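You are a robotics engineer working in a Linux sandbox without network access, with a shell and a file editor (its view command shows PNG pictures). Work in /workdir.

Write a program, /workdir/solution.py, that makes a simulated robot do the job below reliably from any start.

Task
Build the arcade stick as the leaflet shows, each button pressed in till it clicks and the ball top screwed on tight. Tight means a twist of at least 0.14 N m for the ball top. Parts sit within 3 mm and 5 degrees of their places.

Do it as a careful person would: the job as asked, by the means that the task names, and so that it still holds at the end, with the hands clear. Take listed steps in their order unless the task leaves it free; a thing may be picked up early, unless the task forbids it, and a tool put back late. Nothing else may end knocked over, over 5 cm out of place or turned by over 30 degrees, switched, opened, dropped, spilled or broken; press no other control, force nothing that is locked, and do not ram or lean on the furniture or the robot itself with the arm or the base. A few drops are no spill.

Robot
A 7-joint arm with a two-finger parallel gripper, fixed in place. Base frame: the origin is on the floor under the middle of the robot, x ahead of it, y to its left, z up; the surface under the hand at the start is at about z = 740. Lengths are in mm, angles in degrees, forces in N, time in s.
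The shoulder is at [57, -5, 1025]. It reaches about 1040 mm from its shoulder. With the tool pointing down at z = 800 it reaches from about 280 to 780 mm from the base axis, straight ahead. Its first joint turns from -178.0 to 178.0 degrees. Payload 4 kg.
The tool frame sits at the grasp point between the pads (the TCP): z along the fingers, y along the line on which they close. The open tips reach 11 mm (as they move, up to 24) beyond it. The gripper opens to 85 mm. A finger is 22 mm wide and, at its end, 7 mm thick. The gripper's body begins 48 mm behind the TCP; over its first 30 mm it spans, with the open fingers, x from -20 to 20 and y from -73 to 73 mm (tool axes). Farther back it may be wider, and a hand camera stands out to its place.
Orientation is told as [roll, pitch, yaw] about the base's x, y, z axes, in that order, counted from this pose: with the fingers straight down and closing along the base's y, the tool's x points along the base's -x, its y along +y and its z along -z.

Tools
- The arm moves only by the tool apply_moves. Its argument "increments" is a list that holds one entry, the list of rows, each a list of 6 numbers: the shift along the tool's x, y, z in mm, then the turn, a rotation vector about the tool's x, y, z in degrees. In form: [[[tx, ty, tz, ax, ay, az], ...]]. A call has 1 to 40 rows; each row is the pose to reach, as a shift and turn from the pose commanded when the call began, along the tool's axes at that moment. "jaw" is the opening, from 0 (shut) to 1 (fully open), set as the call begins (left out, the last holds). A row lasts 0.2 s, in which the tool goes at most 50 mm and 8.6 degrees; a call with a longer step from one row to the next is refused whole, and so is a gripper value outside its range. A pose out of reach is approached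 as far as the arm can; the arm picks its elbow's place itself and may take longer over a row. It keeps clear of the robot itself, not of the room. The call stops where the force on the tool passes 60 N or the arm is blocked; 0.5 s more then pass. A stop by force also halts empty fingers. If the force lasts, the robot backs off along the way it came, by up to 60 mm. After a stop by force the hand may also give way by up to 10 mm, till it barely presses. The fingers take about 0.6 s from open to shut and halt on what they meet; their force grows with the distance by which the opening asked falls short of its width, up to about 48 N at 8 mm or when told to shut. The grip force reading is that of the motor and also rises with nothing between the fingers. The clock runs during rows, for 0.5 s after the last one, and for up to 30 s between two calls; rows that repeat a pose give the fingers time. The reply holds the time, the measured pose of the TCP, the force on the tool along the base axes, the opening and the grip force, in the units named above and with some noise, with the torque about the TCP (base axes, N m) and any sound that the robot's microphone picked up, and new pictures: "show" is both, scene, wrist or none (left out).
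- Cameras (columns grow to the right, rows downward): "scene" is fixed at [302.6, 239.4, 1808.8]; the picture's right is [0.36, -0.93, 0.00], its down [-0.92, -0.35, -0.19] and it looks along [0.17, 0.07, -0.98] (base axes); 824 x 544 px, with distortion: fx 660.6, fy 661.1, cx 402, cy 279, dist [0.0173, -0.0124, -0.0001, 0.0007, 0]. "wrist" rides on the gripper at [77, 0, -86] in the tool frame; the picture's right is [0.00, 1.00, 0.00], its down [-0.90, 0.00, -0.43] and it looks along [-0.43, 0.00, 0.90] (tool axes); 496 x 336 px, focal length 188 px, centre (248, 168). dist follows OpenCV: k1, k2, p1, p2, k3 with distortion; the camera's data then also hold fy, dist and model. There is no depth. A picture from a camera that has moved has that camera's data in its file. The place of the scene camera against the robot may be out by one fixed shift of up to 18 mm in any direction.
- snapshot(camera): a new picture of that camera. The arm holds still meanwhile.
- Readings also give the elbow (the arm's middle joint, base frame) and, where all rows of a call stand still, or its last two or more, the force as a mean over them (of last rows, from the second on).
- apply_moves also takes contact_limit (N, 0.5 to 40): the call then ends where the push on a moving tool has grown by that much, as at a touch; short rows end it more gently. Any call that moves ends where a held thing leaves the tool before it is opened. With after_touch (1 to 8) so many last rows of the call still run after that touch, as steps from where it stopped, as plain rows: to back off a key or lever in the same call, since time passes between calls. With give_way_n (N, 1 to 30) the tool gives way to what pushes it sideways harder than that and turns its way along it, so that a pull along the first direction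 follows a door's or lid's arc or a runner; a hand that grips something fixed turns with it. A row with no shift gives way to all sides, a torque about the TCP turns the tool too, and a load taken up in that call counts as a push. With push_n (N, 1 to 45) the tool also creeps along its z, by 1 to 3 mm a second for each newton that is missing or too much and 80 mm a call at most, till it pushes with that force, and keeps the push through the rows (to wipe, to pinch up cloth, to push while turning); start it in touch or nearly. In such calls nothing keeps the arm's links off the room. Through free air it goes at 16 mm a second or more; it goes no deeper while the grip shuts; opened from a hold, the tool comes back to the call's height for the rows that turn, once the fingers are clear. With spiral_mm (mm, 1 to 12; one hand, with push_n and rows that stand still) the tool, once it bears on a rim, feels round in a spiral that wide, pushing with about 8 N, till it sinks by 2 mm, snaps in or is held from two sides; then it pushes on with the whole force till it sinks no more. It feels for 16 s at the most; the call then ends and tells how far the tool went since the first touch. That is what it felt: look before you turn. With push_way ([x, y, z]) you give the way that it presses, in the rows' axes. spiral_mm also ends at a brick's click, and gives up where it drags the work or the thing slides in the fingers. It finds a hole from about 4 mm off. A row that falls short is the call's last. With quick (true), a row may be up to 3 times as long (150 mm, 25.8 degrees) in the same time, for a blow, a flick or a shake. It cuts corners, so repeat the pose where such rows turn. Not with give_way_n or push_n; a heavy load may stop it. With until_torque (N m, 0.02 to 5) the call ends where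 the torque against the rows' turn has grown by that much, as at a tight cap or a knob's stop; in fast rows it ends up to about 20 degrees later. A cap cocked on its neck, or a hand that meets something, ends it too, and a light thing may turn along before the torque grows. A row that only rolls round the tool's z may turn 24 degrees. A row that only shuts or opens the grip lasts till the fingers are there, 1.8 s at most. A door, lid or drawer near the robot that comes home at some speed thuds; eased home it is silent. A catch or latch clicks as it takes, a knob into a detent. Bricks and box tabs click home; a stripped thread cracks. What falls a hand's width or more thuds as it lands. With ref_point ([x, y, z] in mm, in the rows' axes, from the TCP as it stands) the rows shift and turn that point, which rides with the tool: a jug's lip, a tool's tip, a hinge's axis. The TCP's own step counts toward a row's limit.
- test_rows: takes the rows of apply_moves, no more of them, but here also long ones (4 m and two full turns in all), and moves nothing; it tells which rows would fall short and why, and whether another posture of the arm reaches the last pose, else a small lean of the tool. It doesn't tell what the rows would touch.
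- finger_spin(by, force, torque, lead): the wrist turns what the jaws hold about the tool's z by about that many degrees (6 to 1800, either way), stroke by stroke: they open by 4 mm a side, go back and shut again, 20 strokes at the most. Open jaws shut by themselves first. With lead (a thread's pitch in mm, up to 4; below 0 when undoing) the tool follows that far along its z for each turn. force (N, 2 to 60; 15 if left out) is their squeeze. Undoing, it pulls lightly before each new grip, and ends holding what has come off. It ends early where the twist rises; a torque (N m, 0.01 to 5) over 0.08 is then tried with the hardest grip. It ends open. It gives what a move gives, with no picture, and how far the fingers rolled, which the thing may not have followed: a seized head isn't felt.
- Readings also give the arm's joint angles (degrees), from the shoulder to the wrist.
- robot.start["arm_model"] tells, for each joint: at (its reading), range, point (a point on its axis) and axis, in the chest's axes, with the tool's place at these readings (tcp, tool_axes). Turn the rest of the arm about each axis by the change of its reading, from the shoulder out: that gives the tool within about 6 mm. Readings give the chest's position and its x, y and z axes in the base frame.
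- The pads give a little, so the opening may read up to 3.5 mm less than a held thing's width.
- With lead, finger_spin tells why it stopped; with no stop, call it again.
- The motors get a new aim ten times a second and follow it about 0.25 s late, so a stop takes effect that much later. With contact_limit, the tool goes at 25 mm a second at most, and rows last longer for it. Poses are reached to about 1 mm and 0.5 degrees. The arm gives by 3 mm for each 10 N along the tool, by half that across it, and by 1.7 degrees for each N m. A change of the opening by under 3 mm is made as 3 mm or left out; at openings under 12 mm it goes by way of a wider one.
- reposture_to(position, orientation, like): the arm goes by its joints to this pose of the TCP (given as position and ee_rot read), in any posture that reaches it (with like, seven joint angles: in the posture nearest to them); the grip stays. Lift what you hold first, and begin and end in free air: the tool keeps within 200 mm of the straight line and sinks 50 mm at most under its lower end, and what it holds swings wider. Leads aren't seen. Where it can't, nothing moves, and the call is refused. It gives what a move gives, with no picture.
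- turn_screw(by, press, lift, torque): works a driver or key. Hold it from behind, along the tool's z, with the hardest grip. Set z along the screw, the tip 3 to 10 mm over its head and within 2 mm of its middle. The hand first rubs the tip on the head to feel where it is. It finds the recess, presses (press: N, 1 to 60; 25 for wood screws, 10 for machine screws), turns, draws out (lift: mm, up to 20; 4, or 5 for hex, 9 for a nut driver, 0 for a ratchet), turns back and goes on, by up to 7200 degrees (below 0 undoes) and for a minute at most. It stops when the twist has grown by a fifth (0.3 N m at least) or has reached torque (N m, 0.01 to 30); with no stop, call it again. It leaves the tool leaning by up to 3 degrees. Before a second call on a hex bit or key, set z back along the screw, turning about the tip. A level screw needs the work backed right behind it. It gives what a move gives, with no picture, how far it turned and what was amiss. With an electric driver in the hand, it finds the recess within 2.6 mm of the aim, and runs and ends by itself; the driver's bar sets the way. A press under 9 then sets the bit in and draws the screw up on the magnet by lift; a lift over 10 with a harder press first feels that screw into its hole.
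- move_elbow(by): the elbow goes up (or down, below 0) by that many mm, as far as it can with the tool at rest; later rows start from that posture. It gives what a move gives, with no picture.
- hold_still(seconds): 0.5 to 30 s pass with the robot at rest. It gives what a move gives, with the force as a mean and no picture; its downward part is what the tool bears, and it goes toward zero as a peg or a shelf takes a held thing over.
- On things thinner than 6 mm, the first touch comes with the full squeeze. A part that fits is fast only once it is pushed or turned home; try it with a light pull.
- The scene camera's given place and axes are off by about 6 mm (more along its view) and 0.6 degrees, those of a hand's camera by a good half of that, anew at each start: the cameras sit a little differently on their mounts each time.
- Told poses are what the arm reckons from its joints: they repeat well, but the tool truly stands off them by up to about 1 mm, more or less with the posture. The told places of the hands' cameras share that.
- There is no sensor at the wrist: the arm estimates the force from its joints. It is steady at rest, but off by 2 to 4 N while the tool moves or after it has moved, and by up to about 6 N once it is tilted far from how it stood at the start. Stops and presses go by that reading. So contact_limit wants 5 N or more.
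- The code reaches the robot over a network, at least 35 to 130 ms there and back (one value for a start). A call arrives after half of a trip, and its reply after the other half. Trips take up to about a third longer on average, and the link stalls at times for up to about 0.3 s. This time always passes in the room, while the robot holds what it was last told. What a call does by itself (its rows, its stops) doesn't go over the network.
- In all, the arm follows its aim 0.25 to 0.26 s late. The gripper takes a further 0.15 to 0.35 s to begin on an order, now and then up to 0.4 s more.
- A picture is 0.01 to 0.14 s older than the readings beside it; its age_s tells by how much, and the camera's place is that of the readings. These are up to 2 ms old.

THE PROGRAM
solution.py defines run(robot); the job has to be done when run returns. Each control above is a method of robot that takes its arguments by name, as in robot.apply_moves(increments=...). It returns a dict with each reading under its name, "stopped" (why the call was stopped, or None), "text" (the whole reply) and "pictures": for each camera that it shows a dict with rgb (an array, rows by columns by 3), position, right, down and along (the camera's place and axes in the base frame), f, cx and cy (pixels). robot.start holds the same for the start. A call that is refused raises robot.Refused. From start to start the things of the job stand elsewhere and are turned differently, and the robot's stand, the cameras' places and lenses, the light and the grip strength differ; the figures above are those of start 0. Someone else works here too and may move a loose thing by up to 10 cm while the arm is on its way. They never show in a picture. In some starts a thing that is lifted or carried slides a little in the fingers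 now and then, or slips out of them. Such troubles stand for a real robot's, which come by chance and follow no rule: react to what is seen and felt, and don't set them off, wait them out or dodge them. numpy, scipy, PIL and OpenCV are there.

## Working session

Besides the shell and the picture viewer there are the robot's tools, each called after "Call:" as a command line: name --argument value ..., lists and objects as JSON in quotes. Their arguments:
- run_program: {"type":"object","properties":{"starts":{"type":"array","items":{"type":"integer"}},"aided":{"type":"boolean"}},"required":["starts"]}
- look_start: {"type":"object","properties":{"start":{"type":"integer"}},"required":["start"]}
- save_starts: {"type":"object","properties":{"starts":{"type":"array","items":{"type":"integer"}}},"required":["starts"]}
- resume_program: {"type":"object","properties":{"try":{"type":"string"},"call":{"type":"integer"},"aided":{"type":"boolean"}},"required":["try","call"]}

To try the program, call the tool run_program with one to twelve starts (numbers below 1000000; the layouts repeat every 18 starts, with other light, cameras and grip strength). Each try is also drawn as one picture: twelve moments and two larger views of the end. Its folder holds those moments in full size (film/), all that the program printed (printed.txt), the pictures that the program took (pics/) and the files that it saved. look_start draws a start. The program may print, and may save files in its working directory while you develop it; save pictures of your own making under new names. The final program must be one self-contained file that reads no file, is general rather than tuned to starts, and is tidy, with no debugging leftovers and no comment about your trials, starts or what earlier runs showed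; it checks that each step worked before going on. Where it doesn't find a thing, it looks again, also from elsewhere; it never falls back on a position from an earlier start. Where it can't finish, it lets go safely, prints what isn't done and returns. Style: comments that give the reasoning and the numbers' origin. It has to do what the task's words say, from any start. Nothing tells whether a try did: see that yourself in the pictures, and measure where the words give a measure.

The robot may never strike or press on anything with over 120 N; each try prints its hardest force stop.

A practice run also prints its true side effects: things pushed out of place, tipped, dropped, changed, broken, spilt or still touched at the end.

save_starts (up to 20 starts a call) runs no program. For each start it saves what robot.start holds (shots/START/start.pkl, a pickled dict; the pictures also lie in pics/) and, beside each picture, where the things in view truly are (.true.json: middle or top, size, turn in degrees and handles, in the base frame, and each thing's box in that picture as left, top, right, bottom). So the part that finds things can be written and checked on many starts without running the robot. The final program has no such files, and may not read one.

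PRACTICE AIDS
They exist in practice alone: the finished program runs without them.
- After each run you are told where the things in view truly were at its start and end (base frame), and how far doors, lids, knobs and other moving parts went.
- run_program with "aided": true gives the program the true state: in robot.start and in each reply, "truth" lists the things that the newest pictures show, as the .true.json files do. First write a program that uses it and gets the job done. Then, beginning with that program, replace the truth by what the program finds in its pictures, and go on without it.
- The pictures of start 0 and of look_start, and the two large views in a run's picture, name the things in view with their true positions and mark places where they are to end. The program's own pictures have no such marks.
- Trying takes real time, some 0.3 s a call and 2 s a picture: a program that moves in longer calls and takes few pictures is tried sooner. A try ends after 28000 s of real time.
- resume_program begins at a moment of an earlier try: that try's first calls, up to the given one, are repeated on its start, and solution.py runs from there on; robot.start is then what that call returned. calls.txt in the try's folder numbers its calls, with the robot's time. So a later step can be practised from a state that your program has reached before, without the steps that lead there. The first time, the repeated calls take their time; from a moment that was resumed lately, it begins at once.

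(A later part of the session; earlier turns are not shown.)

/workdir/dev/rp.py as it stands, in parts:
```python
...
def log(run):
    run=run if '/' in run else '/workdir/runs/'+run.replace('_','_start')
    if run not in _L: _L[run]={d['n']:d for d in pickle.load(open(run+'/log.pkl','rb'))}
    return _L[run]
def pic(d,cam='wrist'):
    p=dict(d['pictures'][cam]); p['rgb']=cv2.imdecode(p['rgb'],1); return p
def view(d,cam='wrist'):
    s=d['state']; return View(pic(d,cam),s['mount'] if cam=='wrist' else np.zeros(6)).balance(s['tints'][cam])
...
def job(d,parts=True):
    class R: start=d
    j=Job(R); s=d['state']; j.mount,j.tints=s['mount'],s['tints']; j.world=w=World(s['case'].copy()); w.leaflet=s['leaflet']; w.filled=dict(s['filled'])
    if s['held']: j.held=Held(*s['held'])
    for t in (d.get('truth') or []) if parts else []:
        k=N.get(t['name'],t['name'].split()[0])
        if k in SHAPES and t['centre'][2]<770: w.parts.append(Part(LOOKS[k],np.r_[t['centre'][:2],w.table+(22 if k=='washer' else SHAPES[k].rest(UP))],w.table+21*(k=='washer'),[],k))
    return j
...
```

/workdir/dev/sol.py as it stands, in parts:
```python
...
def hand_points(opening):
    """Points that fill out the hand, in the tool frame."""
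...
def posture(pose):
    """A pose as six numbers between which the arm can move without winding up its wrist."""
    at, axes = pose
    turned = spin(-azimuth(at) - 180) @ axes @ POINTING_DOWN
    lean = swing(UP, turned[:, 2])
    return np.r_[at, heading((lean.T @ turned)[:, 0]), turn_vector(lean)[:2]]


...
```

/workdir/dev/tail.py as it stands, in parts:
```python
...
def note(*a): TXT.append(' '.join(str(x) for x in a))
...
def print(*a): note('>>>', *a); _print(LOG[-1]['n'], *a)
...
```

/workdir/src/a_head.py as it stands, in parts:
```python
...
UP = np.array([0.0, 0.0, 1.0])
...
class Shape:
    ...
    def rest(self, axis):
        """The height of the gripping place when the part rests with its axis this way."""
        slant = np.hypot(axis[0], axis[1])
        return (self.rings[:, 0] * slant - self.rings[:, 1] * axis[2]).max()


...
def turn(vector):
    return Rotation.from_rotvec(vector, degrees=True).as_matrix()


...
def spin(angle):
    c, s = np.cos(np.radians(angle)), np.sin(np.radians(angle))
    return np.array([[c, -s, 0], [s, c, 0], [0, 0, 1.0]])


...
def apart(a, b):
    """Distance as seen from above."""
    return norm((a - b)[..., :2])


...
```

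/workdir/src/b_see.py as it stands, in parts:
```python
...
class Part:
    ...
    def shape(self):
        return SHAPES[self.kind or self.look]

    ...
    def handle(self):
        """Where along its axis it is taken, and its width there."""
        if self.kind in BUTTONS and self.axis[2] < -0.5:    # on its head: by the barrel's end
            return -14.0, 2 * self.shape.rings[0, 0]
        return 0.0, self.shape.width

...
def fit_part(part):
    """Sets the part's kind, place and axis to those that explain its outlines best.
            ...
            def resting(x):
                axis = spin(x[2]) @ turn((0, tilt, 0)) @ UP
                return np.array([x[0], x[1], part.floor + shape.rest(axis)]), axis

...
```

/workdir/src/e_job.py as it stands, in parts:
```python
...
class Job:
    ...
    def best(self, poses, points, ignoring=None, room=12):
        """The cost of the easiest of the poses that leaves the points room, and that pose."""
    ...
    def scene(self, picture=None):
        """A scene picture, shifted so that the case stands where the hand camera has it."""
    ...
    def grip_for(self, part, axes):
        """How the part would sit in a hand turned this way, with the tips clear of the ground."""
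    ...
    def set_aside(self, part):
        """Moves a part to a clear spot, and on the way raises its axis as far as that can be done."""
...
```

```bash
cd /workdir && sed -n 1,330p src/e_job.py
```

```text
# ---------------------------------------------------------------------------- the job

TWISTS = range(-135, 136, 15)
ATTEMPTS = 6
BALL_TORQUE = 0.2       # 0.14 N m are asked for; the rest allows for the noise of the reading


@dataclass
class Held:
    """A part in the fingers: its gripping place and its axis in the tool frame."""
    kind: str
    at: np.ndarray
    axis: np.ndarray

    def poses(self, target, up=None):
        """Hand poses that bring the part to the target with its axis, or the given way, up."""
        axes = swing(self.axis if up is None else up, UP)
        return [(target - spin(yaw) @ axes @ self.at, spin(yaw) @ axes) for yaw in range(0, 360, 15)]

    def resting(self, spot, up):
        """Hand poses in which the part touches the table at this spot."""
        return self.poses(spot + SHAPES[self.kind].rest(swing(up, UP) @ self.axis) * UP, up)


class Job:
    def __init__(self, robot):
        self.robot = robot
        self.arm = Arm(robot)
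        self.world = None
        self.held = None
        self.mount = np.zeros(6)
        self.tints = {}
        self.misgrips = []      # hand poses at which a grip has failed
        self.ball = None        # the ball's place and axis when it was last known

    # ---- planning and travelling

    def body(self, opening):
        """The points of the hand and of what it holds, in the tool frame."""
        points = hand_points(opening)
        if self.held:
            points = np.r_[points, SHAPES[self.held.kind].points(self.held.axis, 12) + self.held.at]
        return points

    def best(self, poses, points, ignoring=None, room=12):
        """The cost of the easiest of the poses that leaves the points room, and that pose."""
        least, choice = np.inf, None
        for cost, pose in sorted(((strain(pose), pose) for pose in poses), key=lambda pair: pair[0]):
            if cost < least:
                gap = self.world.clearance(points @ pose[1].T + pose[0], ignoring)
                cost += (max(room - gap, 0) / 4) ** 2 + 25 * max(3 - gap, 0) if gap > -1 else np.inf
                if cost < least:
                    least, choice = cost, pose
        return least, choice

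    def travel(self, goal, opening=None, show=None):
        """Goes up, across and down to a pose, no higher than it has to."""
        points = self.body(max(self.arm.opening, opening or 0))
        ends = (self.arm.pose, goal)
        needed = min(15, *(self.world.clearance(points @ axes.T + at) - 1 for at, axes in ends))
        for height in self.world.table + np.arange(30, 360, 10):
            up, over = ((np.r_[at[:2], max(at[2], height)], axes) for at, axes in ends)
            across = route(up, over, 35)
            if all(self.world.clearance(points @ axes.T + at) > max(needed, 6)
                   for at, axes in route(up, over, 12)):
                break
        # A repeated row at each corner keeps the arm from cutting it.
        poses = route(self.arm.pose, up, 25) + [up] if up[0][2] > self.arm.at[2] else []
        poses += across + [over] + (route(over, goal, 25) if over[0][2] > goal[0][2] else [])
        self.arm.follow(poses + [goal], opening, show)
        if norm(goal[0] - self.arm.at) > 15:
            raise Mishap('the arm fell short of a pose')

    def view(self):
        view = View(self.arm.reply['pictures']['wrist'], self.mount)
        return view.balance(self.tints['wrist']) if self.tints else view

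    def vantage(self, target, distance, twists=TWISTS, lean=0):
        """A pose with the target that far beyond the TCP, leaning outward as much as need be."""
        points = hand_points(FULL_OPENING)
        outward = np.cross(spin(azimuth(target))[:, 0], UP)
        for extra, farther in sorted(product(range(0, 56, 8), range(0, 161, 20)), key=lambda e: e[0] + e[1] / 3):
            turns = [turn(extra * outward) @ tool_axes(target, twist, lean) for twist in twists]
            cost, pose = self.best([(target - (distance + farther) * axes[:, 2], axes) for axes in turns],
                                   points, room=22)
            if cost < 4:
                return pose
        return None

    def look_at(self, target, distance, twists=TWISTS, lean=0):
        """A hand picture of a place; None if the arm can't get there."""
        pose = self.vantage(target, distance, twists, lean)
        if pose is None:
            return None
        self.travel(pose, FULL_OPENING, 'wrist')
        return self.view()

    # ---- finding the case and the leaflet

    def scene(self, picture=None):
        """A scene picture, shifted so that the case stands where the hand camera has it."""
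        view = View(picture or self.robot.snapshot(camera='scene')['pictures']['scene'])
        if 'scene' not in self.tints:
            self.tints['scene'] = table_tint([view], self.world.case)
        case = find_case(view.balance(self.tints['scene']), self.world.case[2])
        if case is not None and apart(case[:3], self.world.case[:3]) < 40:
            view.origin = view.origin + self.world.case[:3] - case[:3]
        return view

    def first_sight_of_case(self):
        pictures, angle = self.robot.start['pictures'], azimuth(self.arm.at)
        for offset in (0, 45, -45, 90, -90, None):
            for camera in ('wrist', 'scene'):
                case = find_case(View(pictures[camera]), TABLE_GUESS + CASE_HEIGHT)
                if case is not None:
                    return case
            if offset is not None:      # the arm may hide it from one camera and miss it with the other
                self.arm.reposture(SHOULDER + spin(angle + offset) @ (430, 0, 30))
                self.arm.stay(2, show='both')
                pictures = self.arm.reply['pictures']
        raise Unfinished('the case is nowhere to be seen')

    def calibrate(self):
        """Finds the case and the error of the hand camera's mount."""
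        self.world = World(self.first_sight_of_case())
        self.arm.reposture(SHOULDER + spin(azimuth(self.world.case)) @ (430, 0, -25))
        for _ in range(3):
            views, cases = [], []
            # Twists tell the camera's sideways error from the case's place, leans its height.
            for twist, lean, spot in ((0, 25, (20, 0)), (-70, 0, (10, 0)), (0, -12, (45, 15)),
                                      (70, 0, (45, 15)), (0, 0, (-10, 0))):
                target = place(self.world.case, (*spot, 0))
                view = self.look_at(target - 30 * tool_axes(target, twist)[:, 0], 85, [twist], lean)
                case = view and find_case(view, self.world.case[2])
                if case is not None:
                    views.append(view)
                    cases.append(case)
                    self.world.case = case
            if len(views) >= 4:
                mount, case, misfit = calibrate(views, cases)
                if misfit < 0.4:        # a good fit leaves some 0.15 pixels
                    self.mount, self.world = mount, World(case)
                    self.tints['wrist'] = table_tint(views, case)
                    return [view.balance(self.tints['wrist']) for view in views]
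        raise Unfinished('the hand camera could not be calibrated on the case')

    def find_case_again(self):
        """Finds the case anew when it is not where it was."""
        for distance, twist in ((170, 0), (240, 60), (240, -60)):
            pose = self.vantage(self.world.case[:3], distance, [twist])
            if pose is not None:
                self.travel(pose, show='wrist')
                case = find_case(self.view(), self.world.case[2])
                if case is None:
                    case = find_case(self.scene(), self.world.case[2])
                if case is not None:
                    self.world.case = case
                    return
        raise Mishap('the case is not to be seen')

    def read_leaflet(self):
        """Finds the leaflet, which the hand has to keep clear of, and reads the colours from it."""
        middle = self.world.case[:3]
        for side in (None, None, 0, -25, 25):
            if side is None:
                first = 'scene' not in self.tints
                view = self.scene(self.robot.start['pictures']['scene'] if first else None)
            else:
                view = self.look_at(SHOULDER + spin(side) @ (middle - SHOULDER), 260, [0], 30)
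            leaflet, fit = find_leaflet(view, self.world.case) if view else (None, 0)
            if fit < 0.7:
                continue
            self.world.leaflet = leaflet
            view = self.look_at(on_sheet(leaflet, (30, 45)), 170, [-15, 0, 15], 32)
            leaflet, fit = find_leaflet(view, self.world.case, leaflet) if view else (None, 0)
            if fit > 0.7:
                self.world.leaflet = leaflet
                colours = read_colours(view, leaflet)
                if colours:
                    return colours
        raise Unfinished('the leaflet could not be read')

    # ---- finding a part

    def search(self):
        """Looks over the table bit by bit: with the scene camera, then from the hand."""
        self.world.note(self.scene())
        yield
        angles = azimuth(self.world.case) + np.array([-54, -36, -18, 0, 18, 36, 54])
        stations = [SHOULDER * (1, 1, 0) + spin(angle) @ (reach, 0, self.world.table)
                    for angle in angles for reach in (400, 580, 760)]
        while stations:
            stations.sort(key=lambda station: apart(station, self.arm.at))
            station = stations.pop(0)
            view = self.world.inside(station) > -20 and self.look_at(station, 170, [-30, 0, 30])
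            if view:
                self.world.note(view, self.arm.opening)
                if len(stations) % 7 == 6:      # the arm now hides another part of the table
                    self.world.note(self.scene())
                yield

    def seen_near(self, view, part, within):
        """The nearest sighting in a hand picture that may be this part, or None."""
        seen = [other for other in self.world.note(view, self.arm.opening)
                if other.look == part.look and apart(other.at, part.at) < within]
        return min(seen, key=lambda other: apart(other.at, part.at), default=None)

    def examine(self, rough):
        """Looks at a sighting from close by, and slantwise from more sides if it is in doubt."""
        part, twists = None, TWISTS
        for views in range(4):
            view = self.look_at((part or rough).at, 70, twists, -20 * (views % 2))
            if view is None:
                break
            twist = posture(self.arm.pose)[3]
            twists = [other for other in twists if abs(other - twist) > 40]
            seen = self.seen_near(view, part or rough, 25 if part else 35)
            if seen is None:
                # Only a black part is apt to merge with what is behind it.
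                if part is None and (rough.look in BUTTONS or views):
                    break
                continue
            seen.outlines = (part.outlines if part else []) + seen.outlines
            part = seen
            misfit, lead = fit_part(part)
            if spoilt_view(part) is not None:
                del part.outlines[spoilt_view(part)]
                misfit, lead = fit_part(part)
            if misfit < 0.55 and lead > 0.2 and (part.axis[2] > 0.9 or len(part.outlines) > 1):
                break
        spot = (part or rough).at
        self.world.parts = [old for old in self.world.parts if old is not rough and apart(old.at, spot) > 18]
        if part is None or misfit > 1.3:
            return None
        self.world.parts.append(part)
        return part

    def locate(self, kind):
        """A part of this kind, freshly measured."""
        search, tried = self.search(), []
        while True:
            hopefuls = [part for part in self.world.parts
                        if part.look == LOOKS[kind] and part.kind in (kind, None)
                        and self.world.inside(part.at) > 15     # dark gaps along its edge look like parts
                        and sum(apart(part.at, spot) < 15 for spot in tried) < 2]
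            if not hopefuls:
                if next(search, 'over') == 'over':
                    raise Mishap(f'no {kind} part is to be seen')
                continue
            rough = min(hopefuls, key=lambda part: (part.kind is None, apart(part.at, self.world.case[:3])))
            tried.append(rough.at)
            part = self.examine(rough)
            if part and part.kind == kind:
                return part

    def ball_axis(self, ball):
        """Which way the ball's top points: away from its hole, or up if no side shows one."""
        if self.ball is not None and apart(ball.at, self.ball[0]) < 14:
            # Since it was last known it can only have rolled, by as much as it has moved.
            axis = turn(np.degrees(np.cross(UP, ball.at - self.ball[0]) / 17.5)) @ self.ball[1]
            return UP if angle_between(axis, UP) < 22 else axis
        found = []
        for twist in (-135, -45, 45, 135):
            view = self.look_at(ball.at + 30 * tool_axes(ball.at, twist)[:, 0], 45,
                                [twist, twist * 5 / 6, twist * 2 / 3])
            if view:
                way, clarity = find_thread(view, ball.at)
                if clarity > 0.3:
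                    found.append(way * clarity * (way @ unit(view.origin - ball.at)) ** 2)
        return -unit(np.sum(found, 0)) if found else UP

    # ---- gripping and setting down

    def grip_for(self, part, axes):
        """How the part would sit in a hand turned this way, with the tips clear of the ground."""
        (offset, width), slant, steep = part.handle, abs(axes[2, 0]), -axes[2, 2]
        on_peg = part.kind == 'washer' and 15 < part.floor - self.world.table < 30
        room = part.at[2] - part.floor + 9 * on_peg - 2.5
        if offset:      # there the flange counts as the ground
            room = -offset - 3.5
        # A low part is taken by the lower corner of a leaning finger.
        aside = np.clip(HALF_FINGER - (room - 3 * steep) / slant, 0, 6) if slant > 0.1 else 0
        bite = np.clip((room - (HALF_FINGER - aside) * slant) / steep, 0.7, part.shape.bite)
        at = np.array([-np.sign(axes[2, 0]) * aside, 0, fingertip(width) - bite])
        return Held(part.kind, at - offset * part.axis @ axes, part.axis @ axes)

    def plan_grip(self, part, turns, then):
        """The hand's axes that are best for gripping the part and for what is then done with it."""
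        wide, narrow = (hand_points(part.shape.width + extra) for extra in (14, 6))
        least, choice = np.inf, None
        for axes in sorted(turns, key=lambda axes: axes[2, 2]):
            held = self.grip_for(part, axes)
            pose, later = (part.at - axes @ held.at, axes), then(held, axes)
            cost = sum((angle_between(turned[:, 2], -UP) / 35) ** 2 for turned in (axes, later[0][1]))
            cost += 30 * sum(apart(at, pose[0]) < 20 and norm(turn_vector(other.T @ axes)) < 25
                             for at, other in self.misgrips)
            if cost < least and strain((pose[0] + 45 * UP, axes)) < np.inf:
                cost += self.best([pose], wide, part)[0]
                if cost < least:
                    cost += self.best(later, narrow, part)[0]
                    if cost < least:
                        least, choice = cost, axes
        return choice

    def look_again(self, part):
        """Corrects the part's place by the picture just taken, in case it has been moved."""
        view = self.view()
        seen = self.seen_near(view, part, 20)
        if seen is None:
            if part in self.world.parts and (part.kind not in BUTTONS or part.axis[2] < 0.9):
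                return      # glare or a dark background may hide it; bare table would have shown
            self.world.parts = [other for other in self.world.parts if other is not part]
            raise Mishap(f'the {part.kind} part is no longer where it was')
        misfit, at, _ = fit_outlines(seen, part.shape, lambda x: (np.r_[x[:2], part.at[2]], part.axis), part.at[:2])
        if apart(at, part.at) > (4 if misfit < 0.7 else 8):
            self.world.parts = [other for other in self.world.parts if other is not part] + [seen]
            raise Mishap(f'the {part.kind} part has moved')
        if misfit < 0.7:
            part.at = at

    def grip(self, part, axes):
        held, width = self.grip_for(part, axes), part.handle[1]
        self.travel((part.at - axes @ held.at + 45 * UP, axes), 70, 'wrist')
        self.look_again(part)
        goal = part.at - axes @ held.at
        self.misgrips.append((goal, axes))
        self.arm.go((goal + 35 * UP, axes), 3, opening=part.shape.width + 14)
        # What lies flat on the ground is only caught by tips that brush the ground.
        self.arm.feel((goal - 2.5 * (part.at[2] - part.floor < 4) * UP, axes), 9)
        if self.arm.at[2] > goal[2] + 2.5:
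```

```bash
cd /workdir && sed -n 330,660p src/e_job.py; cat dev/tail.py dev/drop.py dev/rp.py dev/mk.sh
```

```text
        if self.arm.at[2] > goal[2] + 2.5:
            raise Mishap(f'the fingers met something on the way down to the {part.kind} part')
        self.arm.stay(5, opening=0)
        self.world.parts = [other for other in self.world.parts if apart(other.at, part.at) > 18]
        if not width - 3.5 < self.arm.opening < part.shape.width + 2.5:
            self.arm.open(part.shape.width + 14)
            self.world.parts.append(part)
            raise Mishap(f'the fingers missed the {part.kind} part')
        self.misgrips.pop()
        # The fingers centre it between them; along them it stays where it stood.
        self.held = Held(part.kind, (part.at - self.arm.at) @ self.arm.axes * (1, 0, 1), part.axis @ self.arm.axes)
        self.arm.grip = self.arm.opening
        self.arm.rise(20)

    def let_go(self, by=10):
        self.held = None
        self.arm.open(self.arm.opening + by)
        self.arm.rise(30)

    def put_down(self, spot, up):
        """Sets the held part down on the table with this way of the tool frame up."""
        held = self.held
        _, pose = self.best(held.resting(spot, up), hand_points(self.arm.opening + 6))
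        if pose is None:
            raise Mishap('there is no way to set the part down')
        self.travel((pose[0] + 25 * UP, pose[1]))
        self.arm.feel((pose[0] - 8 * UP, pose[1]), 5)
        at, axis = self.arm.at + self.arm.axes @ held.at, self.arm.axes @ held.axis
        self.world.expect(held.kind, at)
        if held.kind == 'ball' and self.ball is not None:
            self.ball = at, axis
        self.let_go()

    def set_aside(self, part):
        """Moves a part to a clear spot, and on the way raises its axis as far as that can be done."""
        tilt = angle_between(part.axis, UP)
        anyhow = [tool_axes(part.at, twist, lean) for twist in TWISTS for lean in range(-50, 51, 10)]
        # To raise it the fingers have to close along the hinge of that turn.
        along = [spin(heading(part.axis) + side) @ POINTING_DOWN @ turn((0, lean, 0))
                 for side in (0, 180) for lean in range(-55, 56, 5)] if 12 < tilt < 168 else anyhow
        choices = [(rest, along) for rest in part.shape.tilts if tilt - 100 < rest < tilt - 12]
        choices.append((None, anyhow if part.kind == 'ball' else along))
        for (rest, turns), spot in product(choices, self.world.clear_spots(part)[:200:40]):
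            def way_up(held, axes):
                if rest is None:
                    return UP @ axes
                return min((turn((0, side * rest, 0)) @ held.axis for side in (-1, 1)), key=lambda up: up[2])

            axes = self.plan_grip(part, turns, lambda held, axes: held.resting(spot, way_up(held, axes)))
            if axes is not None:
                self.grip(part, axes)
                return self.put_down(spot, way_up(self.held, axes))
        raise Mishap(f'the {part.kind} part lies where it can not be gripped')

    def fetch(self, kind, spot, height):
        """Grips a part so that it can be put in upright at this spot and height on the case."""
        for _ in range(7):
            part = self.locate(kind)
            if kind == 'ball':
                if apart(part.at, SHOULDER) > 680:      # too far out to be seen from all sides
                    self.ball = None
                    self.set_aside(part)
                    continue
                part.axis = self.ball_axis(part)
                self.ball = part.at, part.axis
            if angle_between(part.axis, UP) > 12 or part.at[2] - part.floor < 10 and kind in BUTTONS:
                self.set_aside(part)
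                continue
            # The wrist has to spin the ball about its thread, so that is gripped straight.
            leans = [0] if kind == 'ball' else range(-20, 21, 5)
            target = place(self.world.case, spot + height * UP)
            axes = self.plan_grip(part, [tool_axes(part.at, t, lean) for t, lean in product(TWISTS, leans)],
                                  lambda held, _: held.poses(target))
            if axes is not None:
                return self.grip(part, axes)
            self.set_aside(part)
        raise Mishap(f'the {kind} part could not be made ready')

    # ---- putting in

    def line_up(self, spot, entry, seat):
        """Carries the held part over a spot on the case, which is measured on the way.

        Entry and seat are the heights of its gripping place over the panel as it enters and as
        it is let go. Returns the hand's axes.
        """
        points = hand_points(self.arm.opening + 6)
        for _ in range(3):
            _, pose = self.best(self.held.poses(place(self.world.case, spot + seat * UP)), points)
            if pose is None:
                raise Mishap('the place on the case is out of reach')
            # Short of the spot by this much, the part does not hide it from the camera.
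            at = pose[0] + (entry - seat + 14) * UP - 25 * unit(pose[1][:, 0] * (1, 1, 0))
            while self.world.clearance(self.body(self.arm.opening) @ pose[1].T + at) < 6:
                at = at + 5 * UP
            self.travel((at, pose[1]), show='wrist')
            view = self.view()
            case = track_case(view, self.world.case, self.world.empty, spot, True)
            if case is not None:
                self.world.case = case
                return pose[1]
            self.find_case_again()
        raise Mishap('the place on the case could not be measured')

    def put_in(self, spot, mouth, depth, enough):
        """Lowers the held part by a depth past the mouth of its place, or by enough at least."""
        entry = mouth + SHAPES[self.held.kind].rest(UP)
        for _ in range(3):
            axes = self.line_up(spot, entry, entry - depth)
            start = place(self.world.case, spot + entry * UP) - axes @ self.held.at
            self.travel((start + 8 * UP, axes))
            caught = np.inf
            while self.arm.at[2] < caught - 1.5:        # for as long as it gets on
                self.arm.feel((np.r_[self.arm.aim[:2], start[2] - depth], axes), 8)
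                if start[2] - self.arm.at[2] >= enough:
                    return
                caught = self.arm.at[2]
                self.arm.push(9, spiral_mm=4)
            self.arm.go((np.r_[self.arm.aim[:2], start[2] + 18], self.arm.axes), 10)
        raise Mishap(f'the {self.held.kind} part does not go in')

    def tip_drop(self):
        """How far the lowest corner of the fingers lies under the held part's gripping place."""
        beyond = fingertip(self.arm.opening) - self.held.at[2]
        return max(-np.dot((side - self.held.at[0], 0, beyond), self.held.axis) for side in (-HALF_FINGER, HALF_FINGER))

    def press(self, hole):
        """Presses a button that sits in its hole till it clicks."""
        top = place(self.world.case, HOLES[hole] + SEATED_TOP * UP)
        twist = posture(self.arm.pose)[3]
        for lean in range(0, 31, 5):
            axes = [tool_axes(top, t, lean) for t in (twist, 0)]
            # A leaning finger presses with its lower edge, so that edge goes over the middle.
            edge = np.array([-min(lean, 9), 0, fingertip(0)])
            poses = [(top - a @ edge, a) for a in axes]
            poses = [pose for pose in poses if strain((pose[0] + 25 * UP, pose[1])) < np.inf
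                     and self.world.clearance(hand_points(0) @ pose[1].T + pose[0] + 10 * UP) > 5]
            if poses:
                break
        else:
            raise Mishap('the button is out of reach')
        at, axes = poses[0]
        self.travel((at + 24 * UP, axes))
        self.arm.stay(3, opening=0)
        self.arm.feel((at - 12 * UP, axes))
        if self.arm.at[2] < at[2] - 4:
            raise Mishap('there is no button in the hole')
        if self.arm.at[2] > at[2] + 15:
            raise Mishap('the button stands on the panel')
        for force in (25, 35, 45):
            if not self.arm.clicked:
                self.arm.push(force)
        if not self.arm.clicked:        # the last few newtons, short of the arm's own stop at 60
            self.arm.stay(1)
            self.arm.go((self.arm.at - 4 * UP, self.arm.axes), 1, contact_limit=10)
        self.arm.rise(55)               # the arm gives under the press, by up to half of this
        if not self.arm.clicked:
            raise Mishap('the button did not click')

    def mount_button(self, hole, kind, again):
        sits = False
        if again:
            view = self.look_at(place(self.world.case, HOLES[hole]), 80)
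            sits = view and shows_button(view, self.world.case, hole, kind)
        if not sits:
            self.fetch(kind, HOLES[hole], 13)
            self.arm.clicked = False
            # The tips stop short of the buttons next to it; it drops the rest of the way.
            depth = max(SHAPES[kind].rest(UP) - self.tip_drop() - 8, 4.5)
            self.put_in(HOLES[hole], 0, depth, 3)
            self.let_go(6)
        spot = place(self.world.case, HOLES[hole])
        self.world.parts = [part for part in self.world.parts if apart(part.at, spot) > 15]
        self.press(hole)
        self.world.filled[hole] = kind

    def look_at_shaft(self):
        """A slanting view of the shaft, with the case measured in it."""
        for _ in range(3):
            foot = place(self.world.case, SHAFT)
            poses = [(foot + 62 * UP + 45 * unit(axes[:, 0] * (1, 1, 0)), axes)
                     for axes in (tool_axes(foot, twist, -12) for twist in TWISTS)]
            _, pose = self.best(poses, hand_points(FULL_OPENING))
            if pose is not None:
                self.travel(pose, FULL_OPENING, 'wrist')
                view = self.view()
                case = track_case(view, self.world.case, [], SHAFT, False)
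                if case is not None:
                    self.world.case = case
                    return view
            self.find_case_again()
        raise Mishap('the shaft can not be looked at')

    def on_shaft(self, kind):
        view = self.look_at_shaft()
        if kind == 'sleeve':        # the bare shaft is not black at all
            return sleeve_width(view, self.world.case) > 4
        return washer_share(view, self.world.case) > 0.85

    def slide_down(self):
        """Pushes down whatever hangs on the sleeve, with a finger on either side of it."""
        foot, opening = place(self.world.case, SHAFT), 20
        poses = Held('washer', fingertip(opening) * UP, -UP).poses(foot + 5 * UP)
        _, pose = self.best(poses, hand_points(opening))
        if pose is not None:
            self.travel((pose[0] + (STUD_TOP + 15) * UP, pose[1]), opening)
            self.arm.feel((pose[0] - 3 * UP, pose[1]))
            self.arm.rise(STUD_TOP + 15)

    def thread_on(self, kind, past):
        """Fetches the sleeve or the washer and lets it go on the shaft, under this height."""
        rest = SHAPES[kind].rest(UP)
        self.world.wanted.add(kind)
        self.fetch(kind, SHAFT, rest + 8)
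        depth = STUD_TOP - max(self.tip_drop() + 2.5 - rest, 1.5)
        self.put_in(SHAFT, STUD_TOP, depth, STUD_TOP - past)
        self.let_go()

    def mount_sleeve(self, again):
        if not (again and self.on_shaft('sleeve')):
            self.thread_on('sleeve', 12)
            if not self.on_shaft('sleeve'):
                raise Mishap('the sleeve is not on the shaft')
        self.world.wanted.discard('sleeve')

    def mount_washer(self, again):
        if again:
            self.slide_down()
            self.mount_sleeve(again)        # a jammed washer can draw the sleeve off
        if not (again and self.on_shaft('washer')):
            self.thread_on('washer', SLEEVE_TOP - 4)
            if not self.on_shaft('washer'):
                raise Mishap('the washer does not lie flat round the shaft')
        self.world.wanted.discard('washer')

    def ball_height(self):
        """How high the ball's middle is over the panel; None if it is not on the shaft."""
        view, foot = self.look_at_shaft(), place(self.world.case, SHAFT)
        image, guess = likeness(view, 'red'), foot + (BALL_SEAT + 3) * UP
        for pixels in patches(image > 0, 400):
            if norm(pixels.mean(0) - view.pixel(guess)) < 15:
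                ball = Part('red', guess, 0, [(view.origin, trace(view, image, pixels))], 'ball')
                return fit_outlines(ball, ball.shape, lambda x: (foot + x[0] * UP, UP), [BALL_SEAT])[1][2] - foot[2]
        return None

    def mount_ball(self, again):
        height = self.ball_height() if again else None
        if height is None:
            self.fetch('ball', SHAFT, BALL_SEAT + 5)
            self.put_in(SHAFT, STUD_TOP, 6, 1.5)
            self.held, self.arm.grip, self.ball = None, None, None
        else:
            width = SHAPES['ball'].width
            ball = Held('ball', (fingertip(width) - SHAPES['ball'].bite) * UP, -UP)
            at, axes = self.best(ball.poses(place(self.world.case, SHAFT + height * UP)), hand_points(width))[1]
            self.travel((at + 35 * UP, axes), width + 14)
            self.arm.feel((at, axes))
        # The thread has a pitch of 1 mm and takes six turns; a call does about two.
        for _ in range(6):
            self.arm.take(self.robot.finger_spin(by=1800, force=20, torque=BALL_TORQUE, lead=1.0))
            if 'torque' in str(self.arm.reply['stopped']):
                break
        else:
            raise Mishap('the ball does not get tight')
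        self.arm.rise(45)
        height = self.ball_height()
        if height is None or height > BALL_SEAT + 2.5:
            raise Mishap('the ball is not screwed home')

    # ---- the whole

    def recover(self):
        """After a mishap: gets the hand empty and off everything."""
        lost = self.held if self.arm.grip is None else None
        if lost:
            self.held, self.ball = None, None
            at = self.arm.at + self.arm.axes @ lost.at
            at[2] = self.world.floor(at) + 15
            self.world.dropped.add(LOOKS[lost.kind])
            self.world.expect(lost.kind, at)
        self.arm.rise(40)
        if self.held:
            here = Part(LOOKS[self.held.kind], self.arm.at, self.world.table, [])
            self.put_down(self.world.clear_spots(here)[0], self.held.axis)

    def attempt(self, name, step, *arguments):
        for number in range(ATTEMPTS):
            try:
                if number:
                    self.recover()
                return step(*arguments, again=number > 0)
            except (Mishap, self.robot.Refused) as trouble:
                print(f'{name}: {trouble}')
        raise Unfinished(f'{name} failed {ATTEMPTS} times')

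    def survey(self):
        """Gets to know the case, the leaflet and the table. Returns the big buttons' colours."""
        views = self.calibrate()
        colours = self.read_leaflet()
        self.world.note(self.scene(self.robot.start['pictures']['scene']))
        for view in views:
            self.world.note(view, FULL_OPENING)
        self.world.note(self.scene())
        return colours

    def build(self):
        self.steps = [(f'button {hole + 1} ({kind})', self.mount_button, hole, kind)
                      for hole, kind in enumerate(['white'] * 3 + self.survey())]
        self.steps += [('sleeve', self.mount_sleeve), ('washer', self.mount_washer), ('ball', self.mount_ball)]
        while self.steps:
            self.attempt(*self.steps[0])
            del self.steps[0]
        self.arm.rise(40)


def run(robot):
    job = Job(robot)
    try:
        job.build()
        print('The arcade stick is built.')
    except (Unfinished, Mishap, robot.Refused) as trouble:
        print(f'Not finished: {trouble}')


# ======== development logging only
import pickle, inspect, time, traceback, copy, zlib
np.set_printoptions(precision=1, suppress=True, linewidth=250)
LOG, TXT, JOB = [], [], []
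def note(*a): TXT.append(' '.join(str(x) for x in a))
class Proxy:
    def __init__(s, r): s.r, s.start, s.Refused, s.n, s.truth = r, r.start, r.Refused, 0, r.start.get('truth'); s.keep('start', {}, r.start)
    def keep(s, name, kw, rep):
        tag = '/'.join(f.function for f in inspect.stack(0)[::-1] if f.function not in ('run','_run','keep','call','build','attempt','follow','<module>','wrapped','__init__') and 'solution' in f.filename or False)
        j = JOB[0] if JOB else None
        d = {k: v for k, v in rep.items() if k not in ('pictures', 'text')}
        d.update(n=s.n, tag=tag, name=name, kw={k: v for k, v in kw.items() if k != 'increments'})
        if rep.get('pictures'):
            d['pictures'] = {c: {**p, 'rgb': cv2.imencode('.png', p['rgb'])[1]} for c, p in rep['pictures'].items()}
            if j: d['state'] = copy.deepcopy(dict(mount=j.mount, tints=j.tints, held=j.held and (j.held.kind, j.held.at, j.held.axis), case=j.world and j.world.case, leaflet=j.world and j.world.leaflet, filled=j.world and j.world.filled))
        if rep.get('truth'): s.truth = rep['truth']
        LOG.append(d)
        if name not in ('start', 'snapshot'):
            ex = {k: v for k, v in rep.items() if k in ('heard', 'fingers rolled', 'the tool went since the first touch') or 'reach' in k}
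            note(' ', s.n, rep['time_s'], '/'.join(tag.split('/')[-4:]), rep['position'], 'F', rep['wrist_force'], 'w', rep['gripper_width'], 'q', [round(q) for q in rep['joint angles']][2:], (rep['stopped'] or '')[:70], ex or '')
    def __getattr__(s, name):
        def call(**kw):
            rep = getattr(s.r, name)(**kw); s.n += 1; s.keep(name, kw, rep); return rep
        return call
def near(job, at):
    T = [t for t in job.robot.truth or [] if 'case' not in t['name'] and 'block' not in t['name']]
    if not T: return ''
    t = min(T, key=lambda t: apart(np.array(t['centre']), at))
    return f"TRUE {t['name']} d={np.array(t['centre']) - at} tilt {t['tilt']} yaw {t['yaw']}"
def watch(owner, name, say):
    f = getattr(owner, name) if owner else globals()[name]
    def wrapped(*a, **k):
        r = f(*a, **k); note(name.upper(), say(r, *a)); return r
    setattr(owner, name, wrapped) if owner else globals().__setitem__(name, wrapped)
watch(None, 'fit_part', lambda r, p: f'{p.kind} {p.at} {p.axis} views {len(p.outlines)} misfit {r[0]:.2f} lead {r[1]:.2f} {near(JOB[0], p.at)}')
watch(Job, 'look_again', lambda r, j, p: f'{p.kind} {p.at} {near(j, p.at)}')
watch(None, 'calibrate', lambda r, *a: f'{r[0].round(2).tolist()} {r[1]} {r[2]:.2f} {len(a[0])}')
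watch(None, 'track_case', lambda r, v, c, *a: f'{r} {None if r is None else r - c} ' + str([(t["centre"], t["yaw"]) for t in JOB[0].robot.truth or [] if 'case' in t['name']]))
watch(None, 'find_leaflet', lambda r, *a: f'{r[0]} {r[1]:.2f}')
watch(None, 'read_colours', lambda r, *a: r)
watch(None, 'find_thread', lambda r, *a: f'az {heading(r[0]):.0f} el {np.degrees(np.arcsin(r[0][2])):.0f} {r[1]:.2f}')
watch(Job, 'ball_axis', lambda r, j, b: f'az {heading(r):.0f} tilt {angle_between(r, UP):.0f} {near(j, b.at)}')
watch(Job, 'line_up', lambda r, j, *a: f'{j.held} {posture((j.arm.at, r))[3:]} HELD {j.arm.at + j.arm.axes @ j.held.at} {near(j, j.arm.at + j.arm.axes @ j.held.at)}')
watch(Job, 'grip', lambda r, j, p, ax: f'{p.kind} r {apart(p.at, SHOULDER):.0f} {posture((p.at, ax))[3:]}')
watch(None, 'sleeve_width', lambda r, *a: f'{r:.1f}')
watch(None, 'washer_share', lambda r, *a: f'{r:.2f}')
watch(None, 'shows_button', lambda r, *a: f'{r} {a[2:]}')
watch(Job, 'ball_height', lambda r, *a: f'{r}')
_init = Job.__init__
def _i(s, r): JOB.append(s); s.world = s.held = None; _init(s, r)
Job.__init__ = _i
_print = print
def print(*a): note('>>>', *a); _print(LOG[-1]['n'], *a)
_run = run
def run(robot):
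    try: _run(Proxy(robot))
    except Exception: print(traceback.format_exc()[-500:])
    finally:
        pickle.dump(LOG, open('log.pkl', 'wb')); open('log.txt', 'w').write('\n'.join(TXT))


DROP = dict(white=.4, red=.2, yellow=.2, green=.2, blue=.2, sleeve=.6, washer=.6, ball=0.)
_follow, RNG, DONE = Arm.follow, [], {}
def follow(self, poses, *a, **k):
    j = JOB[0]
    if j.held and any(f.function == 'line_up' for f in inspect.stack(0)) and id(j.held) not in DONE:
        if not RNG: RNG.append(np.random.default_rng(int(abs(j.robot.start['position'][0]) * 10 + abs(j.robot.start['position'][1]) * 1000)))
        rng = RNG[0]; step = j.steps[0][0]; DONE[id(j.held)] = j.held
        if step not in DONE and rng.random() < DROP[j.held.kind]:
            DONE[step] = 1
            n = rng.integers(2, len(poses) + 1); _follow(self, poses[:n])
            lean = rng.choice([0, 25, 45, 45])
            if lean:
                at, ax = self.pose; pose = (at + 20 * UP, ax @ turn((0, lean, 0)))
                if strain(pose) < np.inf and j.world.clearance(j.body(60) @ pose[1].T + pose[0]) > 8: _follow(self, route(self.pose, pose, 20))
            self.grip = None; self.stay(3, opening=self.opening + 14); self.stay(3, opening=0)
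            raise Mishap(f'INJECTED drop lean {lean}')
    return _follow(self, poses, *a, **k)
Arm.follow = follow
import sys,pickle,copy; sys.path.insert(0,'/workdir/dev')
from sol import *
np.set_printoptions(precision=1,suppress=True,linewidth=200)
_L={}
def log(run):
    run=run if '/' in run else '/workdir/runs/'+run.replace('_','_start')
    if run not in _L: _L[run]={d['n']:d for d in pickle.load(open(run+'/log.pkl','rb'))}
    return _L[run]
def pic(d,cam='wrist'):
    p=dict(d['pictures'][cam]); p['rgb']=cv2.imdecode(p['rgb'],1); return p
def view(d,cam='wrist'):
    s=d['state']; return View(pic(d,cam),s['mount'] if cam=='wrist' else np.zeros(6)).balance(s['tints'][cam])
N={'ball top':'ball','shaft sleeve':'sleeve','dust washer':'washer'}
def job(d,parts=True):
    class R: start=d
    j=Job(R); s=d['state']; j.mount,j.tints=s['mount'],s['tints']; j.world=w=World(s['case'].copy()); w.leaflet=s['leaflet']; w.filled=dict(s['filled'])
    if s['held']: j.held=Held(*s['held'])
    for t in (d.get('truth') or []) if parts else []:
        k=N.get(t['name'],t['name'].split()[0])
        if k in SHAPES and t['centre'][2]<770: w.parts.append(Part(LOOKS[k],np.r_[t['centre'][:2],w.table+(22 if k=='washer' else SHAPES[k].rest(UP))],w.table+21*(k=='washer'),[],k))
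    return j
def axes_of(d): return Rotation.from_euler('xyz',d['ee_rot'],degrees=True).as_matrix()@POINTING_DOWN
#!/bin/sh
cd /workdir; cat src/a_head.py src/b_see.py src/c_world.py src/d_arm.py src/e_job.py > dev/sol.py
cat dev/sol.py "$@" > solution.py
python -c "import ast;ast.parse(open('/workdir/solution.py').read())"
```

```bash
cd /workdir && sh dev/mk.sh dev/tail.py dev/drop.py && cat > /tmp/t.py <<'E'
from rp import *
import time
L=log('014_14'); d=L[216]; j=job(d); w=j.world
w.note(j.scene(pic(L[0],'scene')))
w.parts=[p for p in w.parts if apart(p.at,np.array([560,165,0]))>30]
for n in (213,214,215):
    p=min(w.note(view(L[n]),85),key=lambda p:apart(p.at,np.array([560,165,0])))
    if n>213: p.outlines=q.outlines+p.outlines
    q=p; fit_part(p)
w.parts=[x for x in w.parts if apart(x.at,p.at)>30]+[p]
def grip(part,axes):
    j.held=j.grip_for(part,axes); print('  grip',posture((part.at,axes))[3:],j.held); w.parts.remove(part); j.w=part.handle[1]
def put(spot,up):
    c,b=j.best(j.held.resting(spot,up),hand_points(j.w+6)); print('  put',spot,up,round(c,1), b and posture(b)[3:], b and (b[1]@j.held.axis)); w.parts.append(p)
j.grip,j.put_down=grip,put
t=time.time(); j.set_aside(p); print(time.time()-t)
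for kind,tilt in (('red',84),('white',84),('sleeve',90),('ball',104),('ball',54)):
  for az in (0,100,200,290):
    p.kind=kind; p.axis=spin(az)@turn((0,tilt,0))@UP; p.at[2]=w.table+p.shape.rest(p.axis); print(kind,tilt,az); t=time.time()
    try: j.set_aside(p)
    except Mishap as e: print(e)
    print('  t',round(time.time()-t,1))
E
./py /tmp/t.py
```

```text
  grip [-105.    48.3  -12.9] Held(kind='red', at=array([-10.7,  -0. ,  30.5]), axis=array([-0.8, -0. ,  0.6]))
  put [560.  160.  737.9] [-0.7 -0.  -0.7] 2.8 [-151.2  -22.2   40.3] [0.7 0.7 0.1]
2.1656384468078613
red 84 0
  grip [-18.8  -9.6 -28.4] Held(kind='red', at=array([ 0. ,  0. , 19.3]), axis=array([ 0.8, -0. , -0.6]))
  put [560.  160.  737.9] [ 0.8 -0.  -0.6] 2.9 [-109.4   50.9  -17.9] [ 0. -0.  1.]
  t 0.1
red 84 100
  grip [-98.8  39.5  -6.1] Held(kind='red', at=array([-0. ,  0. , 19.3]), axis=array([-0.7,  0. , -0.7]))
  put [560.  160.  737.9] [-0.7  0.  -0.7] 0.8 [177.2   2.2  43.9] [0. 0. 1.]
  t 0.5
red 84 200
  grip [-178.8   -0.9   40. ] Held(kind='red', at=array([ 0. ,  0. , 19.3]), axis=array([ 0.7, -0. , -0.7]))
  put [560.  160.  737.9] [ 0.7 -0.  -0.7] 2.5 [-94.2  43.9  -3.2] [ 0. -0.  1.]
  t 0.2
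red 84 290
  grip [ 91.2 -40.   -0.9] Held(kind='red', at=array([-0. ,  0. , 19.3]), axis=array([-0.7, -0. , -0.7]))
  put [560.  160.  737.9] [-0.7 -0.  -0.7] 0.8 [177.2   2.2  43.9] [0. 0. 1.]
  t 0.5
white 84 0
  grip [-18.8  -6.4 -18.9] Held(kind='white', at=array([ 0. ,  0. , 19.8]), axis=array([ 0.9, -0. , -0.4]))
  put [560.  160.  737.9] [ 0.9 -0.  -0.4] 3.1 [104.1 -62.1 -15.6] [-0.  0.  1.]
  t 0.1
white 84 100
  grip [81.2 19.8 -3. ] Held(kind='white', at=array([ 0. ,  0. , 19.8]), axis=array([ 0.9, -0. , -0.4]))
  put [560.  160.  737.9] [ 0.9 -0.  -0.4] 3.1 [104.1 -62.1 -15.6] [-0.  0.  1.]
  t 0.4
white 84 200
  grip [-178.8   -1.    45. ] Held(kind='white', at=array([ 0. ,  0. , 20.2]), axis=array([ 0.6, -0. , -0.8]))
  put [560.  160.  737.9] [ 0.6 -0.  -0.8] 2.1 [-79.1  38.3   7.4] [0. 0. 1.]
  t 0.2
white 84 290
  grip [-88.8 -20.   -0.4] Held(kind='white', at=array([ 0. ,  0. , 19.8]), axis=array([ 0.9, -0. , -0.4]))
  put [560.  160.  737.9] [ 0.9 -0.  -0.4] 3.1 [104.1 -62.1 -15.6] [-0.  0.  1.]
  t 0.4
sleeve 90 0
  grip [-18.8 -11.3 -33.1] Held(kind='sleeve', at=array([ 6. ,  0. , 24.2]), axis=array([ 0.8, -0. , -0.6]))
  put [560.  160.  737.9] [ 0.8 -0.  -0.6] 4.3 [119.5 -47.9 -27.1] [-0.  0.  1.]
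  t 0.1
sleeve 90 100
  grip [81.2 34.6 -5.3] Held(kind='sleeve', at=array([ 6. ,  0. , 24.2]), axis=array([ 0.8, -0. , -0.6]))
  put [560.  160.  737.9] [ 0.8 -0.  -0.6] 4.3 [119.5 -47.9 -27.1] [-0.  0.  1.]
  t 0.4
sleeve 90 200
  grip [-178.8   -0.9   40. ] Held(kind='sleeve', at=array([ 6. ,  0. , 24.6]), axis=array([ 0.8, -0. , -0.6]))
  put [560.  160.  737.9] [ 0.8 -0.  -0.6] 3.5 [104.7 -48.4 -12.6] [ 0. -0.  1.]
  t 0.2
sleeve 90 290
  grip [-88.8 -40.   -0.9] Held(kind='sleeve', at=array([ 6. ,  0. , 24.6]), axis=array([ 0.8, -0. , -0.6]))
  put [560.  160.  737.9] [ 0.8 -0.  -0.6] 3.5 [104.7 -48.4 -12.6] [ 0. -0.  1.]
  t 0.4
ball 104 0
  grip [-18.8 -11.3 -33.1] Held(kind='ball', at=array([ 0. ,  0. , 16.1]), axis=array([ 0.9, -0. , -0.4]))
  put [560.  160.  737.9] [ 0.3 -0.  -1. ] 1.5 [-33.    8.2  12.6] [ 0.8 -0.2  0.6]
  t 0.2
ball 104 100
  grip [81.2 34.6 -5.3] Held(kind='ball', at=array([ 0. ,  0. , 16.1]), axis=array([ 0.9, -0. , -0.4]))
  put [560.  160.  737.9] [ 0.3 -0.  -1. ] 1.5 [-33.    8.2  12.6] [ 0.8 -0.2  0.6]
  t 0.6
ball 104 200
  grip [-178.8   -0.9   40. ] Held(kind='ball', at=array([ 0. ,  0. , 16.1]), axis=array([ 0.9, -0. , -0.4]))
  put [560.  160.  737.9] [ 0.2 -0.  -1. ] 0.8 [-2.8  0.5 10. ] [0.8 0.2 0.6]
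  t 0.3
ball 104 290
  grip [-88.8 -40.   -0.9] Held(kind='ball', at=array([ 0. ,  0. , 16.1]), axis=array([ 0.9, -0. , -0.4]))
  put [560.  160.  737.9] [ 0.2 -0.  -1. ] 0.8 [-2.8  0.5 10. ] [0.8 0.2 0.6]
  t 0.6
ball 54 0
  grip [-18.8 -11.3 -33.1] Held(kind='ball', at=array([ 0. ,  0. , 16.1]), axis=array([ 0.3, -0. , -0.9]))
  put [560.  160.  737.9] [ 0.3 -0.  -0.9] 2.8 [ 42.6 -12.9  14. ] [0. 0. 1.]
  t 0.2
ball 54 100
  grip [81.2 34.6 -5.3] Held(kind='ball', at=array([ 0. ,  0. , 16.1]), axis=array([ 0.3, -0. , -0.9]))
  put [560.  160.  737.9] [ 0.3 -0.  -0.9] 2.8 [ 42.6 -12.9  14. ] [ 0. -0.  1.]
  t 0.7
ball 54 200
  grip [-178.8   -1.    45. ] Held(kind='ball', at=array([ 0. ,  0. , 16.1]), axis=array([ 0.2, -0. , -1. ]))
  put [560.  160.  737.9] [ 0.2 -0.  -1. ] 1.2 [-2.8  0.4  9. ] [0. 0. 1.]
  t 0.3
ball 54 290
  grip [-88.8 -45.   -1. ] Held(kind='ball', at=array([ 0. ,  0. , 16.1]), axis=array([ 0.2, -0. , -1. ]))
  put [560.  160.  737.9] [ 0.2 -0.  -1. ] 1.2 [-2.8  0.4  9. ] [0. 0. 1.]
  t 0.6
```

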